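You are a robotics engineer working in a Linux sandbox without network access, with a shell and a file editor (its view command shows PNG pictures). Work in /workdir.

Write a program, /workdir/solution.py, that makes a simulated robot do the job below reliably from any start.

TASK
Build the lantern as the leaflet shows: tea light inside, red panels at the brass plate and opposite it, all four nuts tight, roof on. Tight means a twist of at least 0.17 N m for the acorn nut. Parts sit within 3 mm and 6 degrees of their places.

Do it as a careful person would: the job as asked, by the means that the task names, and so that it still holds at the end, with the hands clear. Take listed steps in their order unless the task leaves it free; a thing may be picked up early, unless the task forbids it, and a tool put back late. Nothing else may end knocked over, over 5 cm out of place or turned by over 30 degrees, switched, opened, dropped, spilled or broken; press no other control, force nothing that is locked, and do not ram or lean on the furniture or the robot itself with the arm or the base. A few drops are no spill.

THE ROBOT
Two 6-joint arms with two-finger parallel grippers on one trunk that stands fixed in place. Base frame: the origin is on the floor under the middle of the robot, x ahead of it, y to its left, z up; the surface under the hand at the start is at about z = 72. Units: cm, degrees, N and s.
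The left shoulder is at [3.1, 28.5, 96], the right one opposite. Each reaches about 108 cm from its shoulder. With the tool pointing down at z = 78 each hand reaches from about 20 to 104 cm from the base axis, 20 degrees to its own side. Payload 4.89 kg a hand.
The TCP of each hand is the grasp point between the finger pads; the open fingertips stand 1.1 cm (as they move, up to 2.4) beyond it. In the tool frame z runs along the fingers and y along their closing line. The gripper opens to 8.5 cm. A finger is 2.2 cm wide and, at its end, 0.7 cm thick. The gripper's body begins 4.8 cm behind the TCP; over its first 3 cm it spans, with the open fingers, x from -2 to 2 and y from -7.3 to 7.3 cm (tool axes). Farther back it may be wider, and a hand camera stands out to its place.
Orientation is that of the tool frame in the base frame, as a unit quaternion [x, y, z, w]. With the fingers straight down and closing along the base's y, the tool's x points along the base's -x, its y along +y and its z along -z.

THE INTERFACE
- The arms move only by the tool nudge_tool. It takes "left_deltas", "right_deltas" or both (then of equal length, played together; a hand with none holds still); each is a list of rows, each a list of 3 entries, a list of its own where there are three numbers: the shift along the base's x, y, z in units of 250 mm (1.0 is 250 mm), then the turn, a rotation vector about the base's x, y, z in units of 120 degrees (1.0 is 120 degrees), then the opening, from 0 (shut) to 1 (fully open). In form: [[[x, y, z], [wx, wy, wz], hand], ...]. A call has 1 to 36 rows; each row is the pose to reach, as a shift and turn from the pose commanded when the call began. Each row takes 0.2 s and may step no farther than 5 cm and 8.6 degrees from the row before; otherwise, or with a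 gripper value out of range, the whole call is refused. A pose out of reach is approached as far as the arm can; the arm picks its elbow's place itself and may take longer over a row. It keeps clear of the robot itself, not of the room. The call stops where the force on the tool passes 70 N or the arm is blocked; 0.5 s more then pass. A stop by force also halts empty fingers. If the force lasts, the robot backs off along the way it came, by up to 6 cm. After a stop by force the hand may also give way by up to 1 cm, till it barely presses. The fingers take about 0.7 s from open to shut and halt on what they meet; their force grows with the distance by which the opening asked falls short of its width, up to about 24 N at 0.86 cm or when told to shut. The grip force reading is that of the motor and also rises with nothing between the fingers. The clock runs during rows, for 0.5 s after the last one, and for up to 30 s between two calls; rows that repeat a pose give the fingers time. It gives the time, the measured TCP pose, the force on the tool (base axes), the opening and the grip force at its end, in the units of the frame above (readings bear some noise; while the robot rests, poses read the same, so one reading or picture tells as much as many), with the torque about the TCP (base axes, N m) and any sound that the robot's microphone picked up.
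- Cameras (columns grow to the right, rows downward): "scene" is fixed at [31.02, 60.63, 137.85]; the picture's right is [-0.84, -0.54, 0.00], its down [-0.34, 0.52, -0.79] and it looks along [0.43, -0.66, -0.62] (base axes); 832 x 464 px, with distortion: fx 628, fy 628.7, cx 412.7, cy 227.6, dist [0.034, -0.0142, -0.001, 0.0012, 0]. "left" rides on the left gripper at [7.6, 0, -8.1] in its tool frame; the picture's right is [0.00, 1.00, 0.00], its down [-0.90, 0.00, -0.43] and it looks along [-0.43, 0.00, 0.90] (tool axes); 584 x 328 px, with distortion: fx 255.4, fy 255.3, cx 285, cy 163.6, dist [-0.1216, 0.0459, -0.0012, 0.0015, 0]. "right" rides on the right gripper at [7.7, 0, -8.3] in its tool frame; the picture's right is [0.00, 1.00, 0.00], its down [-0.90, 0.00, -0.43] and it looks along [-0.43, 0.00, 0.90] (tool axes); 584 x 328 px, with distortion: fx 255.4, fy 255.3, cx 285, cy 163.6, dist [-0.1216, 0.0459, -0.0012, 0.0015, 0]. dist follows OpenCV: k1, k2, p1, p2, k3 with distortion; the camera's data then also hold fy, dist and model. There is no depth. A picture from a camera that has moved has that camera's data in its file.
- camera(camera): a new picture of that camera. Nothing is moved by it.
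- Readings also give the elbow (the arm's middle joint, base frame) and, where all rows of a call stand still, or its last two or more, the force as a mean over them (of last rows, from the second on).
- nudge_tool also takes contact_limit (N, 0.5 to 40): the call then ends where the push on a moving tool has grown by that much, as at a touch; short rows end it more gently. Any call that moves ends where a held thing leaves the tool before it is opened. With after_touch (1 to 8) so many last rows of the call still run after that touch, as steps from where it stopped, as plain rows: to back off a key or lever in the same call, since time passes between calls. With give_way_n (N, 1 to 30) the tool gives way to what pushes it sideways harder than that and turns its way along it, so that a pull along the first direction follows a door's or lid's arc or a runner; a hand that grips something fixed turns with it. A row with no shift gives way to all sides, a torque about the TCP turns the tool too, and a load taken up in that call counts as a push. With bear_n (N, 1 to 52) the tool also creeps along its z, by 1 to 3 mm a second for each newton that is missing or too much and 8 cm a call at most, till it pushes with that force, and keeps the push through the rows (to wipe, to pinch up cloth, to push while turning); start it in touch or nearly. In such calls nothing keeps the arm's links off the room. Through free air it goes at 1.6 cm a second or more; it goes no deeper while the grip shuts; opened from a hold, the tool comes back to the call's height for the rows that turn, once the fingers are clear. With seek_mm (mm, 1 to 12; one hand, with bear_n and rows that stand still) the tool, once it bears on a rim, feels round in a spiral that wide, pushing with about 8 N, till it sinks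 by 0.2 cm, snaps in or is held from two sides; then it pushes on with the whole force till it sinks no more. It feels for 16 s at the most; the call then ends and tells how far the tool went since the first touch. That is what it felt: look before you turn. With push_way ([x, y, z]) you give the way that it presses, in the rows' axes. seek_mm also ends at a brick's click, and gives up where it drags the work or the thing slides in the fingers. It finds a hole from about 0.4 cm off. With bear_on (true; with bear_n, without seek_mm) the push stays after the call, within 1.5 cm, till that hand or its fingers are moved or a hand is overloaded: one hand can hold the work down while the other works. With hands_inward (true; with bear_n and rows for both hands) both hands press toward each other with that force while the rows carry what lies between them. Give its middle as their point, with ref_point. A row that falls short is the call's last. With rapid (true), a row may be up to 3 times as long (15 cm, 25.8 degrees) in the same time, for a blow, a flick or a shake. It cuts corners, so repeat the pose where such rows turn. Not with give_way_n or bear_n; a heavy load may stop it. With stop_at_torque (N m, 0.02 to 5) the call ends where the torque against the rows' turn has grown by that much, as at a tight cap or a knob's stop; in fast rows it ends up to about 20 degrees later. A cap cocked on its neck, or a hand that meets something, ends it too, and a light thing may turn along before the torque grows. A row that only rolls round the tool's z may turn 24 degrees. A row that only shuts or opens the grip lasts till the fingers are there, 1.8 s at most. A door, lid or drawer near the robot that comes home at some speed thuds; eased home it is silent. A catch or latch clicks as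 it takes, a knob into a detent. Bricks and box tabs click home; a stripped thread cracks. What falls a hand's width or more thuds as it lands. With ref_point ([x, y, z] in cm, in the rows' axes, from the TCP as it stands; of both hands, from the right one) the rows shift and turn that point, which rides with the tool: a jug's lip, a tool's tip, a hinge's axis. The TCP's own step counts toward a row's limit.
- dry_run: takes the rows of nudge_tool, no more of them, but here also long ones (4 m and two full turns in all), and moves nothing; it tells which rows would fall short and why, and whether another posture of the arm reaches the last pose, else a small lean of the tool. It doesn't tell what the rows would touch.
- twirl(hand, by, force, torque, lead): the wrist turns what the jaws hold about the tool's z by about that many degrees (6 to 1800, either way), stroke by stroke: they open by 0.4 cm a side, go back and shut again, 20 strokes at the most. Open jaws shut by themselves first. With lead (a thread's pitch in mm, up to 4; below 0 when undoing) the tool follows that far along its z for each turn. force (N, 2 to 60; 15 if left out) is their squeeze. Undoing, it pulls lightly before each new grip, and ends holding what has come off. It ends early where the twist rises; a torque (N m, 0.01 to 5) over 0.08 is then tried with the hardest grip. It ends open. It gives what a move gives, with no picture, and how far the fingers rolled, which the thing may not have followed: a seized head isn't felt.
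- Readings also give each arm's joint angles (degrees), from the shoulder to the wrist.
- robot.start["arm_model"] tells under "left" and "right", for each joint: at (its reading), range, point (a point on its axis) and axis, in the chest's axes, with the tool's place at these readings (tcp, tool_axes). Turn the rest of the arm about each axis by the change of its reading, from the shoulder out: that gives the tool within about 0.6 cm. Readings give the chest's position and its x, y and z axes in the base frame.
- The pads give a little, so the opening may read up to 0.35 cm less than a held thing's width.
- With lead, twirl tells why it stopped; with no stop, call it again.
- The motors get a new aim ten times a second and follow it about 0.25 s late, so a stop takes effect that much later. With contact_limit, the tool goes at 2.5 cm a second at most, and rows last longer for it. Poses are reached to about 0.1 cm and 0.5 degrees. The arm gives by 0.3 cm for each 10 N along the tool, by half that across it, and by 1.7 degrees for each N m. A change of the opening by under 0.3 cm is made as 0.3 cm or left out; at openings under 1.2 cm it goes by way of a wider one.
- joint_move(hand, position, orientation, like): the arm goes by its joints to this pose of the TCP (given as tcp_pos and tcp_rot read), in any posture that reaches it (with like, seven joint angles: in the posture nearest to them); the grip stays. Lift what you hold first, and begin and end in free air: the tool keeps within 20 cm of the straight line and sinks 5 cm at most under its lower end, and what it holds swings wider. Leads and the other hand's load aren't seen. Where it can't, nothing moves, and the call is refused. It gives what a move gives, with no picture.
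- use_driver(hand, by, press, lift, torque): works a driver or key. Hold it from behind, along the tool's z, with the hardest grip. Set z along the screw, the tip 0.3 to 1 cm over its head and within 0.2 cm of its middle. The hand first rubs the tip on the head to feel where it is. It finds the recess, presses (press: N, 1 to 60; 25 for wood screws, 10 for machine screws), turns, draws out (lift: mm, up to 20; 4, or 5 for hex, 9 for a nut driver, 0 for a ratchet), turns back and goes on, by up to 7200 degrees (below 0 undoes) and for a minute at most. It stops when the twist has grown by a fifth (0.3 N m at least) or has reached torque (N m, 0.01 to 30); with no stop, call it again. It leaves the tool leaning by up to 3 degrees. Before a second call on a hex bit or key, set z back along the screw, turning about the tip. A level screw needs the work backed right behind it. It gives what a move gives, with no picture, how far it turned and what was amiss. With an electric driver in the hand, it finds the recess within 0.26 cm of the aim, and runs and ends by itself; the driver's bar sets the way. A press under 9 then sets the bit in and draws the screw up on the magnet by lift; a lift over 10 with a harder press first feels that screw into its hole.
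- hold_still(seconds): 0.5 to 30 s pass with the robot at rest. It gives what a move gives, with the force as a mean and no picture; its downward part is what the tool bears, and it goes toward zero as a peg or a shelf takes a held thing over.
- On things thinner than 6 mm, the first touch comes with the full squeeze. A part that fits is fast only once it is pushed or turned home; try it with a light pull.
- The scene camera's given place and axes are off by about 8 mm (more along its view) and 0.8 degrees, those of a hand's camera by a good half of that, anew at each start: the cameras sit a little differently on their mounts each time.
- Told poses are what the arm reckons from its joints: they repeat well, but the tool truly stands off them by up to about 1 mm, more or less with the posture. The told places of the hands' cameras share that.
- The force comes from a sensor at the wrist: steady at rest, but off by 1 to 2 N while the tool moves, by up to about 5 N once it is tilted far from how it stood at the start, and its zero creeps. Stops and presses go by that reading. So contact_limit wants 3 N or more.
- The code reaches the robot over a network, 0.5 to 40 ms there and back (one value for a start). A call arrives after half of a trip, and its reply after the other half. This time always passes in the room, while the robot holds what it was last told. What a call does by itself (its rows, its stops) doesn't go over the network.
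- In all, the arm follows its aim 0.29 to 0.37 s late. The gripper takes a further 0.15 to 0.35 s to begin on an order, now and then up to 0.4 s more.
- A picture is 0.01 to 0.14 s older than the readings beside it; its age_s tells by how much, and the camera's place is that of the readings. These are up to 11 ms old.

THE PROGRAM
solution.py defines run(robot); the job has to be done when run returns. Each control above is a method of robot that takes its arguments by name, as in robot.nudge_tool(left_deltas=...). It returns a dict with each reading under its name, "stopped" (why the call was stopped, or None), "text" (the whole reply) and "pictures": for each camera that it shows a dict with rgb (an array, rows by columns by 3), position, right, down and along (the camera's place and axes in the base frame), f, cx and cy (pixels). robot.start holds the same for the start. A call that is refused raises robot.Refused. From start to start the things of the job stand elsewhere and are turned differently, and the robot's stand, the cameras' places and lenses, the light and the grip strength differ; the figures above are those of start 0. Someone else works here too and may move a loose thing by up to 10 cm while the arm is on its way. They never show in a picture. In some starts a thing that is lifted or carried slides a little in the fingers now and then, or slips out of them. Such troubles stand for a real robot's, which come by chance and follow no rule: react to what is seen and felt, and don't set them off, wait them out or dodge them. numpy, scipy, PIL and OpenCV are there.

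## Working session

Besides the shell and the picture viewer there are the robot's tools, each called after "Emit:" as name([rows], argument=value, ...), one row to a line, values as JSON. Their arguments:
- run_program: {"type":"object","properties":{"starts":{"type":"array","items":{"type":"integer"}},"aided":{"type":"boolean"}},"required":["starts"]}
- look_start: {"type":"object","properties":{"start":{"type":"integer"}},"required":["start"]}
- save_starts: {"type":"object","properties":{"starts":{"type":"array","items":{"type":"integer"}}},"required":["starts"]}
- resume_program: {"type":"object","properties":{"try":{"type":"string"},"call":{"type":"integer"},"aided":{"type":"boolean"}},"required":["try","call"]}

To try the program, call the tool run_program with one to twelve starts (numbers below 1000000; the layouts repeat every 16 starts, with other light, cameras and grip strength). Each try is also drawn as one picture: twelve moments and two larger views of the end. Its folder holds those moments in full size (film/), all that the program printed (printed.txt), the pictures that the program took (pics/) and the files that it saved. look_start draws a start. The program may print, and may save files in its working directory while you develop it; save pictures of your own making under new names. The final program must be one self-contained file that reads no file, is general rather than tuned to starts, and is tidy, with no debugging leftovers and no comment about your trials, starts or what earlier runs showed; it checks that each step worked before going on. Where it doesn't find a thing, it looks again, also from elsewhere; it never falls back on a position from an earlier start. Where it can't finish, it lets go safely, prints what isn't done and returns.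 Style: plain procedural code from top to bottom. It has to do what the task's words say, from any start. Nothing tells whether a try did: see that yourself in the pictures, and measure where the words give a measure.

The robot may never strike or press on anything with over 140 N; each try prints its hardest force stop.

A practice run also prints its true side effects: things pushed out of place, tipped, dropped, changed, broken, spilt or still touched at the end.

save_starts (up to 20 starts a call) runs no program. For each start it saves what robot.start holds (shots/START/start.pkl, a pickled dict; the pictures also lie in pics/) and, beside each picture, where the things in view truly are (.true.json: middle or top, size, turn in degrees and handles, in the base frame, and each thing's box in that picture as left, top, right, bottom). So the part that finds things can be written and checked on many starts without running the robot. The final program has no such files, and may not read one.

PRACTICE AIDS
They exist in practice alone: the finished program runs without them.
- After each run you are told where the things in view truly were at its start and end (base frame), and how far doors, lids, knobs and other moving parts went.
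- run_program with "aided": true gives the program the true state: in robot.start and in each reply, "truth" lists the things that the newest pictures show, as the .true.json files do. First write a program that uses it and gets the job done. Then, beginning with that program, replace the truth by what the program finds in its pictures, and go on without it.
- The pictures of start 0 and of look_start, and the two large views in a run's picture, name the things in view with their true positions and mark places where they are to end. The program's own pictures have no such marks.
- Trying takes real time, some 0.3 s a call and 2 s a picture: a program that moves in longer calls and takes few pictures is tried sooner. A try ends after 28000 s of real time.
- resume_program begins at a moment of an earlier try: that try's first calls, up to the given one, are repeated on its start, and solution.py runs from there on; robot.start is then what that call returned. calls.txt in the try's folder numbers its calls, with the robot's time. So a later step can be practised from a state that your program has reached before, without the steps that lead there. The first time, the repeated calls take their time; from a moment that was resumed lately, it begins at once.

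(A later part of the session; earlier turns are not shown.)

```bash
cd /workdir; wc -l src/*.py; ls runs | tail -20
```

```text
  105 src/a_head.py
  102 src/b_robot.py
  129 src/c_parts.py
   64 src/d_camera.py
   85 src/e_fit.py
  133 src/f_search.py
  196 src/g_plan.py
  145 src/h_look.py
  316 src/i_job.py
   84 src/z_dev.py
 1359 total
011_start43
012_start27
013_start27
014_start27
015_start2
016_start0
016_start12
016_start13
016_start4
016_start7
016_start8
017_start2
017_start4
018_start0
018_start1
018_start12
018_start3
018_start7
018_start8
018_start9
```

```bash
cd /workdir; cat src/a_head.py src/b_robot.py src/c_parts.py
```

```text
"""Builds the star and tree lantern.

Units are cm, degrees, N and N m. A pose is a 4x4 matrix in the robot's base frame. A part's own frame has
its origin in the middle of its foot and z pointing up. A box is a row of its centre, axes and half sizes.
"""
import itertools

import cv2
import numpy as np
from numpy.linalg import inv, norm
from scipy.ndimage import maximum_filter
from scipy.spatial.transform import Rotation

HANDS = ("left", "right")
X, Y, Z = np.eye(3)

# What is known so far: the robot, its last reply, the openings asked for, the cameras' mounts and the things.
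STATE = {}


class Trouble(Exception):
    """A step did not work."""


# ---------------------------------------------------------------------------------------------- geometry

def pose(place=(0, 0, 0), turn=(0, 0, 0)):
    matrix = np.eye(4)
    matrix[:3, :3] = cv2.Rodrigues(np.radians(np.asarray(turn, float)))[0]
    matrix[:3, 3] = place
    return matrix


def spin(degrees):
    return pose(turn=degrees * Z)


def shifted(at, by):
    return pose(by) @ at


def placed(at, place):
    return shifted(at, place - at[:3, 3])


def apply(at, points):
    return np.asarray(points, float) @ at[:3, :3].T + at[:3, 3]


def turn_of(at):
    return Rotation.from_matrix(at[:3, :3]).as_rotvec(degrees=True)


def angle(a, b):
    return np.degrees(np.arctan2(norm(np.cross(a, b)), np.dot(a, b)))


def tilt_of(at):
    return angle(at[:3, 2], Z)


def yaw_of(at):
    return np.degrees(np.arctan2(at[1, 0] - at[0, 1], at[0, 0] + at[1, 1]))


def distance(a, b):
    return norm(a[:3, 3] - b[:3, 3])


def box(x, y, z):
    """The box that spans the given ranges."""
    spans = np.array([x, y, z], float)
    return np.concatenate([spans.mean(1), np.eye(3).ravel(), np.abs(spans[:, 1] - spans[:, 0]) / 2])[None]


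def moved(at, boxes):
    axes = boxes[:, 3:12].reshape(-1, 3, 3) @ at[:3, :3].T
    return np.hstack([apply(at, boxes[:, :3]), axes.reshape(-1, 9), boxes[:, 12:]])


def gap(these, those):
    """The least distance between two sets of boxes, by separating axes; below 0 where they overlap."""
    apart = these[:, None, :3] - those[None, :, :3]
    near = norm(apart, axis=2) - norm(these[:, None, 12:], axis=2) - norm(those[None, :, 12:], axis=2) < 3
    i, j = np.nonzero(near)
    if not len(i):
        return 3.0
    a, b = these[i, 3:12].reshape(-1, 3, 3), those[j, 3:12].reshape(-1, 3, 3)
    axes = np.concatenate([a, b, np.cross(a[:, :, None], b[:, None]).reshape(-1, 9, 3)], axis=1)
    lengths = norm(axes, axis=2)
    spread = (np.abs(axes @ a.transpose(0, 2, 1)) @ these[i, 12:, None]
              + np.abs(axes @ b.transpose(0, 2, 1)) @ those[j, 12:, None])
    gaps = (np.abs(axes @ apart[i, j][:, :, None]) - spread)[:, :, 0] / np.maximum(lengths, 1e-6)
    return min(3.0, np.where(lengths > 1e-3, gaps, -np.inf).max(axis=1).min())


def hidden(eye, points, boxes, slack=0.25):
    """Which points have a box between them and the eye."""
    rays, axes = points - eye, boxes[:, 3:12].reshape(-1, 3, 3)
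    start, along = axes @ (eye - boxes[:, :3])[:, :, None], axes @ rays.T + 1e-12
    middle, half = -start / along, boxes[:, 12:, None] / np.abs(along)
    enter, leave = (middle - half).max(axis=1), (middle + half).min(axis=1)
    return ((enter < leave) & (leave > 0) & (enter < 1 - slack / norm(rays, axis=1))).any(axis=0)


# --------------------------------------------------------------------------------------------- the robot

DOWN = pose(turn=180 * Y)
SHOULDERS = {"left": np.array([6.0, 42.0, 96.0]), "right": np.array([6.0, -42.0, 96.0])}
FULL_OPENING = 8.5


def tip_depth(opening):
    """How far the fingertips stand beyond the TCP."""
    return np.sqrt(5.6 ** 2 - (opening / 2 - 0.6) ** 2) - 3.2


def hand_boxes(opening):
    """The fingers, the gripper's body, the camera and the wrist, in the tool's frame."""
    tip, inner = tip_depth(opening), opening / 2
    boxes = [box((-1.9, 1.9), (-4.0, 4.0), (-10.3, -4.8)), box((-3.8, 3.8), (-3.8, 3.8), (-19, -10.2)),
             box((-5.6, -3.5), (-1.7, 1.7), (-12.4, -7.9)), box((3.7, 10.0), (-1.3, 1.3), (-12.6, -8.4)),
             box((-6, 6), (-6, 6), (-31, -19))]
    for side in (-1, 1):
        boxes += [box((-1.1, 1.1), (side * inner, side * (inner + 0.8)), (tip - 2.0, tip)),
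                  box((-1.15, 1.15), (side * inner, side * (inner + 1.35)), (tip - 4.0, tip - 2.0)),
                  box((-1.4, 1.4), (side * inner, side * (inner + 2.9)), (tip - 5.6, tip - 4.0)),
                  box((-1.9, 1.9), (side * 0.8 * inner, side * min(inner + 4.4, 7.2)), (-7.5, tip - 5.6)),
                  box((-1.0, 1.0), (side * 3, side * 7.2), (-9.5, -5.5))]
    return np.vstack(boxes)


def lean_and_yaw(tool):
    """A tool's orientation as a lean from pointing straight down (rotation vector) and a turn about that."""
    axis = np.cross(-Z, tool[:3, 2])
    lean = axis / max(norm(axis), 1e-9) * angle(-Z, tool[:3, 2])
    return lean, yaw_of(pose(turn=-lean) @ tool @ DOWN)


def tool_pose(place, yaw=0.0, lean=(0, 0, 0)):
    return pose(place, lean) @ spin(yaw) @ DOWN


def spare_reach(hand, tool):
    """How much farther the arm could stretch at this pose; below 0 if it can't take the pose."""
    lean, yaw = lean_and_yaw(tool)
    wrist = apply(tool, -24.2 * Z) - SHOULDERS[hand]
    radius = norm(wrist[:2])
    if radius < 28 or norm(lean) > 56 or abs(yaw) > 136:
        return -10.0
    heading = np.arctan2(wrist[1], wrist[0]) + np.arcsin(13.4 / radius) * (1 if hand == "left" else -1)
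    ahead = np.array([np.cos(heading), np.sin(heading), 0])
    link = np.cross(np.cross(Z, ahead), -tool[:3, 2])
    link /= norm(link)
    forearm_end = wrist - 10 * link
    if angle(link, -tool[:3, 0]) > 160 or forearm_end[2] < -15:
        return -10.0
    return 81.0 - np.hypot(forearm_end @ ahead, forearm_end[2])


def reading(hand, name):
    return np.array(STATE["reply"][f"{hand}_{name}"], float)


def tool_of(hand):
    return pose(reading(hand, "tcp_pos"), Rotation.from_quat(reading(hand, "tcp_rot")).as_rotvec(degrees=True))


def between(start, goal, step):
    """Poses from start to goal; the wrist never winds through its stop."""
    (lean, yaw), (goal_lean, goal_yaw) = lean_and_yaw(start), lean_and_yaw(goal)
    count = int(max(distance(start, goal) / step, np.hypot(norm(goal_lean - lean), goal_yaw - yaw) / 7.5)) + 1
    return [tool_pose(start[:3, 3] + s * (goal[:3, 3] - start[:3, 3]), yaw + s * (goal_yaw - yaw),
                      lean + s * (goal_lean - lean)) for s in np.arange(1, count + 1) / count]


def follow(hand, path, opening=None, rest=0, **options):
    """Plays a list of tool poses. Returns why the arm stopped early, or None."""
    if opening is not None:
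        STATE["opening"][hand] = min(opening, FULL_OPENING)
    path = list(path) + [path[-1]] * rest
    start = tool_of(hand)
    while path:
        count = next((i for i, at in enumerate(path[:36]) if norm(turn_of(at @ inv(start))) > 160), 36)
        rows = [[list((at[:3, 3] - start[:3, 3]) / 25), list(turn_of(at @ inv(start)) / 120),
                 STATE["opening"][hand] / FULL_OPENING] for at in path[:count]]
        STATE["reply"] = STATE["robot"].nudge_tool(**{f"{hand}_deltas": rows}, **options)
        if STATE["reply"]["stopped"]:
            return STATE["reply"]["stopped"]
        start, path = path[:count][-1], path[count:]
    return None


def move(hand, *goals, step=4.0, **options):
    stations = [tool_of(hand), *goals]
    return follow(hand, [at for a, b in zip(stations, goals) for at in between(a, b, step)], **options)


def shift(hand, by, **options):
    return move(hand, shifted(tool_of(hand), by), **options)


def set_opening(hand, opening):
    follow(hand, [tool_of(hand)], opening)
    return float(reading(hand, "opening"))


# --------------------------------------------------------------------------------------------- the parts

CORNERS = np.array([(1, 1), (-1, 1), (-1, -1), (1, -1)], float)
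RODS = 4.8 * CORNERS
NO_BOXES = np.zeros((0, 15))


def flat(outline, z):
    return np.column_stack([outline, np.full(len(outline), z)])


def circle(radius, count=24):
    turns = np.arange(count) * 2 * np.pi / count
    return radius * np.column_stack([np.cos(turns), np.sin(turns)])


def prism(outline, low, high):
    return np.vstack([flat(outline, low), flat(outline, high)])


def lathe(*profile):
    return np.vstack([flat(circle(radius), z) for radius, z in profile])


def column(half, low, high, at=(0, 0)):
    return box((at[0] - half, at[0] + half), (at[1] - half, at[1] + half), (low, high))


def drum(radius, low, high):
    bar = box((-radius, radius), (-0.38 * radius, 0.38 * radius), (low, high))
    return np.vstack([moved(spin(turn), bar) for turn in (0, 45, 90, 135)])


def four_times(boxes):
    return np.vstack([moved(spin(turn), boxes) for turn in (0, 90, 180, 270)])


def panel(colour, half_motif):
    motif = np.array(half_motif + [(-x, z) for x, z in half_motif[::-1] if x])
    return {"hulls": [(prism(CORNERS * (4.15, 0.15), 0, 8.9), colour)],
            "loops": [(np.insert(motif, 1, 0.15 * side, axis=1), side * Y, colour, -1) for side in (-1, 1)],
            "boxes": box((-4.15, 4.15), (-0.15, 0.15), (0, 8.9)), "shades": NO_BOXES, "middle": 4.45, "period": 180}


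# A part is seen by the edges of convex hulls and of flat loops. A loop faces one way and has its colour inside (1)
# or around it (-1). The boxes enclose the part, and the shades hide its own edges. The part looks the same after
# a turn by its period, which is 0 if it is round.
FRAME_BARS = four_times(box((3, 6.5), (-6.5, 6.5), (0, 0.8)))
PARTS = {
    "base": {
        "hulls": [(prism(6.5 * CORNERS, 0, 1.8), "walnut")]
        + [(prism(rod + circle(0.3, 12), 11.3, 12.3), "steel") for rod in RODS],
        "loops": [], "boxes": column(6.5, 0, 1.8), "middle": 0.9, "period": 90,
        "shades": four_times(np.vstack([box((6.5, 7.8), (-3.1, 3.1), (0, 1.15)), column(0.3, 1.8, 11, RODS[0])]))},
    "tea light": {
        "hulls": [(lathe((1.83, 0), (1.85, 1.85)), "white"), (lathe((0.25, 2), (0.4, 2.7), (0.06, 3.7)), "amber")],
        "loops": [], "boxes": np.vstack([drum(1.85, 0, 1.85), column(0.35, 1.85, 3.7)]),
        "shades": np.vstack([drum(1.6, 0.1, 1.75), column(0.22, 1.85, 3.4)]), "middle": 0.95, "period": 0},
    "post": {
        "hulls": [(prism(CORNERS, 0, 9.6), "wood")],
        "loops": [(flat(outline, z), side * Z, "dark", 1) for z, side in ((0, -1), (9.6, 1))
                  for outline in [circle(0.37)] + [0.2 * CORNERS + 0.8 * way for way in circle(1, 4)]]
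        + [(apply(spin(turn), np.insert(CORNERS * (0.2, 4.8) + (0, 4.8), 0, 1, axis=1)), apply(spin(turn), X), "dark", 1)
           for turn in (0, 90, 180, 270)],
        "boxes": column(1, 0, 9.6), "shades": NO_BOXES, "middle": 4.8, "period": 90},
    "red panel": panel("red", [(0, 7.3), (0.72, 5.33), (2.65, 5.25), (1.25, 3.95), (1.7, 1.95), (0, 3.05)]),
    "green panel": panel("green", [(0, 7.35), (1.1, 5.6), (0.65, 5.6), (1.7, 3.95), (1.15, 3.95), (2.35, 2.15),
                                   (0.45, 2.15), (0.45, 1.3)]),
    "frame": {
        "hulls": [(prism(6.5 * CORNERS, 0, 0.8), "walnut")],
        "loops": [(flat(3 * CORNERS, z), side * Z, "walnut", -1) for z in (0, 0.8) for side in (-1, 1)]
        + [(flat(rod + circle(0.38), z), side * Z, "dark", 1) for rod in RODS for z, side in ((0, -1), (0.8, 1))],
        "boxes": FRAME_BARS, "shades": FRAME_BARS, "middle": 0.4, "period": 90},
    "nut": {
        "hulls": [(lathe((0.8, 0), (1.2, 0.4), (1.2, 1.2), (1.11, 1.66), (0.85, 2.05), (0.46, 2.31), (0, 2.4)), "brass")],
        "loops": [(flat(circle(0.33), 0), -Z, "dark", 1)],
        "boxes": np.vstack([drum(1.2, 0.3, 1.7), drum(0.8, 0, 2.3)]), "shades": NO_BOXES, "middle": 1.2, "period": 0},
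    "roof": {
        "hulls": [(np.vstack([prism(3.5 * CORNERS, 0.55, 0.85), flat(0.4 * CORNERS, 3)]), "red"),
                  (lathe((0.87, 3.55), (0.87, 4.9)), "wood")],
        "loops": [], "shades": np.vstack([column(2.0, 0, 1.7), column(0.55, 1.7, 4.8)]), "middle": 1.2, "period": 90,
        "boxes": np.vstack([column(2.9, 0, 0.55), column(3.5, 0.55, 1.1), column(2.4, 1.1, 2), column(1.1, 2, 2.8),
                            drum(0.87, 2.8, 4.9)])},
}

# Where the parts belong, in the leaflet's order and in the frame of the base, whose brass plate is on its -x side.
SLOTS = {
    "tea light": [pose(1.2 * Z)],
    "post": [pose((*rod, 1.2)) for rod in RODS],
    "red panel": [spin(turn) @ pose((0, 4.8, 1.8)) for turn in (90, 270)],
    "green panel": [spin(turn) @ pose((0, 4.8, 1.8)) for turn in (0, 180)],
    "frame": [pose(10.8 * Z)],
    "nut": [pose((*rod, 11.6)) for rod in RODS],
    "roof": [pose(11.05 * Z)],
}

# The work board with its holders and what stands round it, seen from the middle of the base's foot.
ROWS = (-7, -1, 5, 11)
PINS = np.vstack([column(0.3, 0, 1.7, (x, 15)) for x in ROWS] + [column(0.3, 1.8, 12.3, rod) for rod in RODS])
HOLDERS = np.vstack(
    [four_times(box((6.5, 7.7), (-3, 3), (0, 1)))]
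    + [box((x + 0.2 * side, x + 1.2 * side), (23, 30), (0, 1.2)) for x in ROWS for side in (-1, 1)]
    + [box((x - 0.6, x + 0.6), (-34.6, -19.4), (0, 1.2)) for x in (2.3, 11.7)])
TABLE, BOARD = box((-39, 45), (-48, 70), (-9, -0.9)), box((-12.1, 15.9), (-36, 36), (-5, 0))
LEAFLET, LAUNDRY = moved(pose(19.6 * X, 30 * Y), box((0, 8), (-21, 21), (-2, 30))), box((-16, 30), (38.5, 70), (-1, 6))
BENCH = np.vstack([TABLE, BOARD, LEAFLET, LAUNDRY, PARTS["base"]["boxes"], HOLDERS])


def middle_of(kind, at):
    return apply(at, PARTS[kind]["middle"] * Z)


def foot_of(kind, at):
    """The height of a part's lowest point."""
    return min(apply(at, corners)[:, 2].min() for corners, _ in PARTS[kind]["hulls"] + [([0 * Z], None)])


def boxes_of(thing):
    return moved(thing["at"], PARTS[thing["kind"]]["boxes"])


def obstacles(but=None, pins=True):
    """The boxes of the bench, of all known things but one, and of a hand that holds something out."""
    boxes = [moved(STATE["bench"], np.vstack([BENCH, PINS]) if pins else BENCH)]
    if STATE["giver"]:
        boxes.append(moved(tool_of(STATE["giver"]), hand_boxes(reading(STATE["giver"], "opening"))))
    return np.vstack(boxes + [boxes_of(thing) for thing in STATE["things"] if thing is not but])
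```

```bash
cd /workdir; cat src/d_camera.py src/e_fit.py src/f_search.py
```

```text
# ---------------------------------------------------------------------------------------------- pictures

def take_view(hand):
    """A picture of a hand's camera, with all that is needed to use it later."""
    picture = STATE["robot"].camera(camera=hand)["pictures"][hand]
    told = pose(picture["position"])
    told[:3, :3] = Rotation.from_matrix(np.array([picture[k] for k in ("right", "down", "along")]).T).as_matrix()
    return {"hand": hand, "told": told, "tool": tool_of(hand), "opening": float(reading(hand, "opening")),
            "rgb": cv2.GaussianBlur(np.asarray(picture["rgb"], np.float32), (0, 0), 0.7),
            "focal": np.array([picture["f"], picture.get("fy", picture["f"])]),
            "middle": np.array([picture["cx"], picture["cy"]]),
            "dist": np.array(picture.get("dist", np.zeros(5)), float), "maps": {}}


def camera_of(view):
    return view["told"] @ STATE["mount_error"][view["hand"]]


def project(view, points):
    local = apply(inv(camera_of(view)), points)
    x, y = np.clip(local[:, :2] / np.maximum(local[:, 2:], 1e-3), -2, 2).T
    k1, k2, p1, p2, k3 = view["dist"]
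    r2 = x * x + y * y
    gain = 1 + r2 * (k1 + r2 * (k2 + r2 * k3))
    return np.stack([x * gain + 2 * p1 * x * y + p2 * (r2 + 2 * x * x),
                     y * gain + p1 * (r2 + 2 * y * y) + 2 * p2 * x * y], axis=1) * view["focal"] + view["middle"]


def sample(image, pixels):
    """The image's values at an array of pixels (rows by columns by 2)."""
    return cv2.remap(image, pixels.astype(np.float32), None, cv2.INTER_LINEAR, borderMode=cv2.BORDER_REPLICATE)


def in_sight(view, points, blockers):
    pixels = project(view, points)
    inside = ((pixels > 3) & (pixels < np.array(view["rgb"].shape[1::-1]) - 4)).all(axis=1)
    fingers = moved(view["tool"], hand_boxes(view["opening"])[5:]) + 0.06 * (np.arange(15) >= 12)
    return inside & ~hidden(camera_of(view)[:3, 3], points, np.vstack([blockers, fingers]))


def ramp(values, zero, one):
    return np.clip((values - zero) / (one - zero), 0, 1)


def colour_map(view, colour):
    """How much each pixel looks like a colour, judged against the pine board in the same camera."""
    if colour not in view["maps"]:
        red, green, blue = np.log((view["rgb"] + 6) / (STATE["pine"][view["hand"]] + 6)).transpose(2, 0, 1)
        warm, yellow = red - green, green - blue
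        rules = {
            "walnut": [(green, -0.15, -0.45), (warm - 0.6 * yellow, 0.0, 0.1), (yellow, 0.35, 0.2), (warm, 0.55, 0.4)],
            "wood": [(warm + yellow, 0.1, 0.4), (yellow, 0.05, 0.25), (yellow - 2 * warm, 0.4, 0.15)],
            "brass": [(yellow - 1.6 * warm, 0.1, 0.35), (yellow, 0.05, 0.3), (warm, -0.25, -0.12)],
            "amber": [(yellow, 0.1, 0.45), (warm, -0.2, -0.05)],
            "white": [(yellow, -0.02, -0.1), (warm, -0.25, -0.15), (warm, 0.03, -0.03), (green, -0.75, -0.45)],
            "red": [(warm - yellow, 0.3, 0.65)],
            "green": [(yellow - warm, 0.35, 0.65), (warm, -0.15, -0.35), (yellow, -0.05, 0.1)],
            "steel": [(warm + yellow, -0.08, -0.22), (warm, -0.3, -0.22)],
            "dark": [(green, -0.8, -1.6)],
        }
        view["maps"][colour] = np.prod([ramp(*rule) for rule in rules[colour]], axis=0).astype(np.float32)
    return view["maps"][colour]


# ------------------------------------------------------------------------------- fitting parts to pictures

def edge_points(view, kind, at, blockers):
    """Points on a part's visible edges: for each colour their places on the part and their ways outward."""
    part, eye = PARTS[kind], apply(inv(at), camera_of(view)[:3, 3])
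    lines = []
    for corners, colour in part["hulls"]:
        order = cv2.convexHull(project(view, apply(at, corners)).astype(np.float32), returnPoints=False)
        lines.append((corners[order[:, 0]], colour, 1))
    for corners, facing, colour, side in part["loops"]:
        if angle(facing, eye - corners.mean(axis=0)) < 72:
            lines.append((corners, colour, side))
    found = []
    for corners, colour, side in lines:
        corners = np.vstack([corners, corners[:1]])
        pixels = project(view, apply(at, corners))
        lengths = np.concatenate([[0], np.cumsum(norm(np.diff(pixels, axis=0), axis=1))])
        count = int(min(lengths[-1] / 3, 140)) if lengths[-1] > 15 else 0
        marks = (np.arange(count) + 0.5) * lengths[-1] / count
        points, ahead = (np.column_stack([np.interp(m, lengths, c) for c in corners.T]) for m in (marks, marks + 0.3))
        way = project(view, apply(at, ahead)) - project(view, apply(at, points))
        side = side * np.sign(cv2.contourArea(pixels.astype(np.float32), oriented=True))
        outward = side * way[:, ::-1] * (1, -1) / (norm(way, axis=1, keepdims=True) + 1e-9)
        found.append((points, outward, np.full(count, colour)))
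    points, outward, colours = (np.concatenate(column) for column in zip(*found))
    seen = in_sight(view, apply(at, points), np.vstack([blockers, moved(at, part["shades"])]))
    return points[seen], outward[seen], colours[seen]


def find_edges(view, pixels, outward, colours, reach):
    """How far outward from each pixel its colour ends, and how clearly."""
    steps = np.arange(-reach - 3, reach + 4)
    grid = pixels[:, None] + steps[:, None] * outward[:, None]
    rgb, share = sample(view["rgb"], grid), np.zeros(grid.shape[:2])
    for colour in set(colours):
        share[colours == colour] = sample(colour_map(view, colour), grid[colours == colour])
    slope = norm(rgb[:, 2:] - rgb[:, :-2], axis=2)[:, 1:-1]
    clear = np.clip(share[:, :-4] - share[:, 4:], 0, 1) * np.minimum(slope / 12, 1)
    best = 1 + (slope ** 0.5 * clear / (1 + (steps[2:-2] / reach) ** 2))[:, 1:-1].argmax(axis=1)
    before, peak, after = (slope[np.arange(len(best)), best + k] for k in (-1, 0, 1))
    between_steps = np.clip((after - before) / np.maximum(2 * (2 * peak - before - after), 1e-3), -1, 1)
    return steps[2:-2][best] + between_steps, clear[np.arange(len(best)), best]


def fit(kind, guess, views, blockers=NO_BOXES, play=(2, 2, 2, 30, 30, 30), reaches=(8, 6, 4, 3, 2, 2), pivot=None,
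        mount=False):
    """Fits a part's edges to pictures. It may shift and turn by about its play, along and round the robot's axes.

    With mount, the camera's place on the hand is fitted too. Returns the pose and the share of the edges seen.
    """
    pivot = pose(middle_of(kind, guess) if pivot is None else pivot)
    spread = np.maximum([*play, 0.4] + [1, 1, 1, 1.5, 1.5, 1.5] * mount, 1e-3)
    values, share = np.zeros(len(spread)), 0.0

    def settle(values):
        if mount:
            STATE["mount_error"][views[0]["hand"]] = pose(values[7:10], values[10:])
        return pivot @ pose(values[:3], values[3:6]) @ inv(pivot) @ guess

    def misses(values):
        at = settle(values)
        return np.concatenate([((project(view, apply(at, points)) - edges) * outward).sum(axis=1) + values[6]
                               for view, points, outward, edges, _ in matches])

    for reach in reaches:
        at, matches = settle(values), []
        for view in views:
            points, outward, colours = edge_points(view, kind, at, blockers)
            if len(points):
                pixels = project(view, apply(at, points))
                offsets, clear = find_edges(view, pixels, outward, colours, reach)
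                matches.append((view, points, outward, pixels + offsets[:, None] * outward, clear))
        if not matches:
            return guess, 0.0
        clear, miss = np.concatenate([match[4] for match in matches]), misses(values)
        slopes = np.column_stack([(misses(values + step) - miss) / 1e-3 for step in 1e-3 * np.eye(len(values))])
        for scale in reach * np.array([0.7, 0.4, 0.25]):
            weights = 0.5 * clear / (1 + (miss / scale) ** 2) ** 2
            step = -np.linalg.solve(slopes.T * weights @ slopes + np.diag(spread ** -2.0),
                                    slopes.T @ (weights * miss) + values / spread ** 2)
            values, miss = values + step, miss + slopes @ step
        share = np.sum(np.minimum(2 * clear, 1) / (1 + (miss / 1.2) ** 4)) / (len(miss) + 8)
    return settle(values), share


# ------------------------------------------------------------------------------------- searching for parts

CELL, MARGIN = 0.5, 18
REGION = ((-47, 31), (-55, 49), (-3, 17))
FLOORS = np.array([-0.9, 0, 1.2, 1.8, 10.8, 11.6, 12.3])


def colour_volume(views, colour, known):
    """For each cell of the space over the bench, how well the pictures agree that it has a colour.

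    The fingers and the known boxes are left out of the pictures.
    """
    cells = np.stack(np.meshgrid(*(np.arange(*span, CELL) for span in REGION), indexing="ij"), axis=-1)
    sums = 0
    for view in views:
        clear = np.pad(np.ones(np.array(view["rgb"].shape[:2]) - 2, np.float32), 1)
        for row in np.vstack([known, moved(view["tool"], hand_boxes(view["opening"])[5:])]):
            corners = row[:3] + prism(CORNERS, -1, 1) * (row[12:] + 0.15) @ row[3:12].reshape(3, 3)
            cv2.fillConvexPoly(clear, cv2.convexHull(project(view, corners).astype(np.int32)), 0)
        if "cells" not in view:
            view["cells"] = project(view, apply(STATE["bench"], cells.reshape(-1, 3))).astype(np.float32)
        image = np.dstack([clear * colour_map(view, colour), clear])
        sums = sums + sample(image, view["cells"].reshape(len(cells), -1, 2))
    return (sums[..., 0] / np.maximum(sums[..., 1], 1.6)).reshape(cells.shape[:3]) ** 2


def attitudes(kind, upright):
    """The ways a part may be turned, as closely spaced as its size and shape call for."""
    period, length = PARTS[kind]["period"], np.ptp(PARTS[kind]["hulls"][0][0], axis=0).max()
    step = 90 / round(length / 1.6)
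    turns = [spin(turn) for turn in np.arange(0, period or 1, step * 0.7)]
    if upright or kind == "nut":
        return turns
    ways = [spin(heading) @ pose(turn=tilt * X) for tilt in np.arange(0, 181 if kind == "roof" else 91, step)
            for heading in np.linspace(0, 360, 1 + int(360 / step * np.sin(np.radians(tilt))), endpoint=False)]
    if "panel" in kind:
        return [way @ turn @ pose(turn=90 * X) for way in ways for turn in turns[:len(turns) // 2:2]]
    return [way @ turn for way in ways for turn in (turns[:1] if kind == "post" else turns[::2])]


def likely_poses(kind, views, upright, count):
    """Poses at which a part would rest, be filled with its colour and have none of it round it."""
    corners, colour = PARTS[kind]["hulls"][0]
    fixed = {"base": NO_BOXES, "frame": PARTS["base"]["boxes"]}.get(kind, HOLDERS)
    known = np.vstack([moved(STATE["bench"], fixed), *map(boxes_of, STATE["things"])])
    volume, half = colour_volume(views, colour, known), np.ptp(corners, axis=0) / 2
    volume = np.ascontiguousarray(volume.transpose(2, 0, 1))
    grid = np.array(list(itertools.product((-1, -0.4, 0.4, 1), (-1, -0.4, 0.4, 1), (-1, 0, 1))))
    inner, outer = grid * half * 0.7, grid[np.abs(grid).max(axis=1) == 1] * (half + 0.9)
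    if kind == "frame":
        window = np.abs(inner).max(axis=1) < 3
        inner, outer = inner[~window], np.vstack([outer, inner[window]])
    lifts = [pose((floor - foot_of(kind, turn)) * Z) @ turn
             for turn in attitudes(kind, upright) for floor in FLOORS[:3 if upright and kind != "nut" else None]]
    rows, columns = np.array(volume.shape[1:]) - 2 * MARGIN
    best, which = np.zeros((rows, columns), np.float32), np.zeros((rows, columns), int)
    for index, lift in enumerate(lifts):
        score = 0
        for points, weight in ((inner, 1.0), (outer, -0.8)):
            cells = apply(placed(lift, middle_of(kind, lift)[2] * Z), points) - REGION[2][0] * Z
            cells = np.clip(np.round(cells / CELL) + (MARGIN, MARGIN, 0), 0, (2 * MARGIN, 2 * MARGIN, len(volume) - 1))
            score += weight / len(points) * sum(volume[k, i:i + rows, j:j + columns] for i, j, k in cells.astype(int))
        which[score > best], best = index, np.maximum(score, best)
    peaks = np.argwhere((best == maximum_filter(best, 5)) & (best > 0.08))
    poses = []
    for cell in sorted(map(tuple, peaks), key=lambda cell: -best[cell]):
        lift, place = lifts[which[cell]], np.array(REGION)[:2, 0] + np.add(cell, MARGIN) * CELL
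        at = STATE["bench"] @ shifted(lift, [*(place - middle_of(kind, lift)[:2]), 0])
        if len(poses) < count and (kind == "base" or fits_in(kind, at, 1.3)):
            poses.append(at)
    return poses


def fits_in(kind, at, slack, thing=None):
    """Whether a part could rest there: it is next to something, and not inside it."""
    return -slack < gap(moved(at, PARTS[kind]["boxes"]), obstacles(thing, pins=False)) < 1.5


def look_alikes(kind, at):
    """Poses that a part's rough shape doesn't tell from this one."""
    middle = pose(PARTS[kind]["middle"] * Z)
    if kind == "nut":
        return [pose(middle_of(kind, at), heading * Z) @ pose(turn=tilt * X) @ inv(middle)
                for tilt, count in ((0, 1), (45, 6), (90, 10), (125, 8), (180, 1))
                for heading in np.arange(count) * 360 / count]
    turns = {"tea light": [0 * X, 180 * X], "post": [0 * Z, 30 * Z, 60 * Z], "roof": [0 * Z, 30 * Z, 60 * Z]}
    return [at @ middle @ pose(turn=turn) @ inv(middle)
            for turn in turns.get(kind, [k * 90 * Y for k in range(4 if "panel" in kind else 1)])]


def levelled(kind, at):
    """The poses near this one that have a face flat on a floor."""
    upward = at[:3, :3] @ (at[2, 0], at[2, 1], 0) / max(norm(at[2, :2]), 1e-9)
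    rims = [np.cos(tilt) * at[:3, 2] + np.sin(tilt) * upward for tilt in np.radians([0, 45, 90, 123, 180])]
    face = max(np.vstack([at[:3, :3].T, -at[:3, :3].T]) if PARTS[kind]["period"] else rims, key=lambda way: way[2])
    axis, middle = np.cross(face, Z), middle_of(kind, at)
    level = pose(middle, axis / max(norm(axis), 1e-9) * angle(face, Z)) @ shifted(at, -middle)
    return [shifted(level, drop * Z) for drop in FLOORS + STATE["bench"][2, 3] - foot_of(kind, level)
            if angle(face, Z) < 20 and abs(drop) < 1.1]


def best_fit(kind, guesses, views, thing=None):
    """The best pose that a part can take near any of the guesses; one that is level or in its place is preferred."""
    blockers = obstacles(thing)[2:]
    results = sorted((fit(kind, at, views, blockers) for at in guesses), key=lambda result: -result[1])
    for level in [level for at, _ in results[:2] for level in levelled(kind, at)]:
        at, share = fit(kind, level, views, blockers, (2, 2, 0.03, 0, 0, 30), (5, 3, 2, 2))
        results.append((at, share + 0.03))
    for slot in SLOTS[kind] if "base" in STATE else ():
        seat = STATE["base"] @ slot
        if norm(middle_of(kind, seat) - middle_of(kind, results[0][0])) < 1.3:
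            at, share = fit(kind, seat, views, blockers, (0.1, 0.1, 0.3 if kind == "nut" else 0.03, 1, 1, 2), (3, 2, 2))
            results.append((at, share + 0.05))
    possible = [result for result in results if fits_in(kind, result[0], 0.8, thing)]
    return max(possible, key=lambda result: result[1], default=(guesses[0], 0.0))


def missing(kind):
    return len(SLOTS[kind]) - sum(thing["kind"] == kind for thing in STATE["things"])


def search(kind, views, upright, former):
    """Adds the parts of a kind that the pictures show to the known things, the clearest first."""
    while missing(kind):
        guesses = likely_poses(kind, views, upright, 4) + [thing["at"] for thing in former if thing["kind"] == kind]
        found = [best_fit(kind, [at] if kind == "nut" else look_alikes(kind, at), views)
                 for at in guesses if fits_in(kind, at, 1.3)]
        at, share = max(found, key=lambda result: result[1], default=(None, 0))
        if share < (0.5 if upright else 0.42):
            return
        STATE["things"].append({"kind": kind, "at": at, "slot": None})
```

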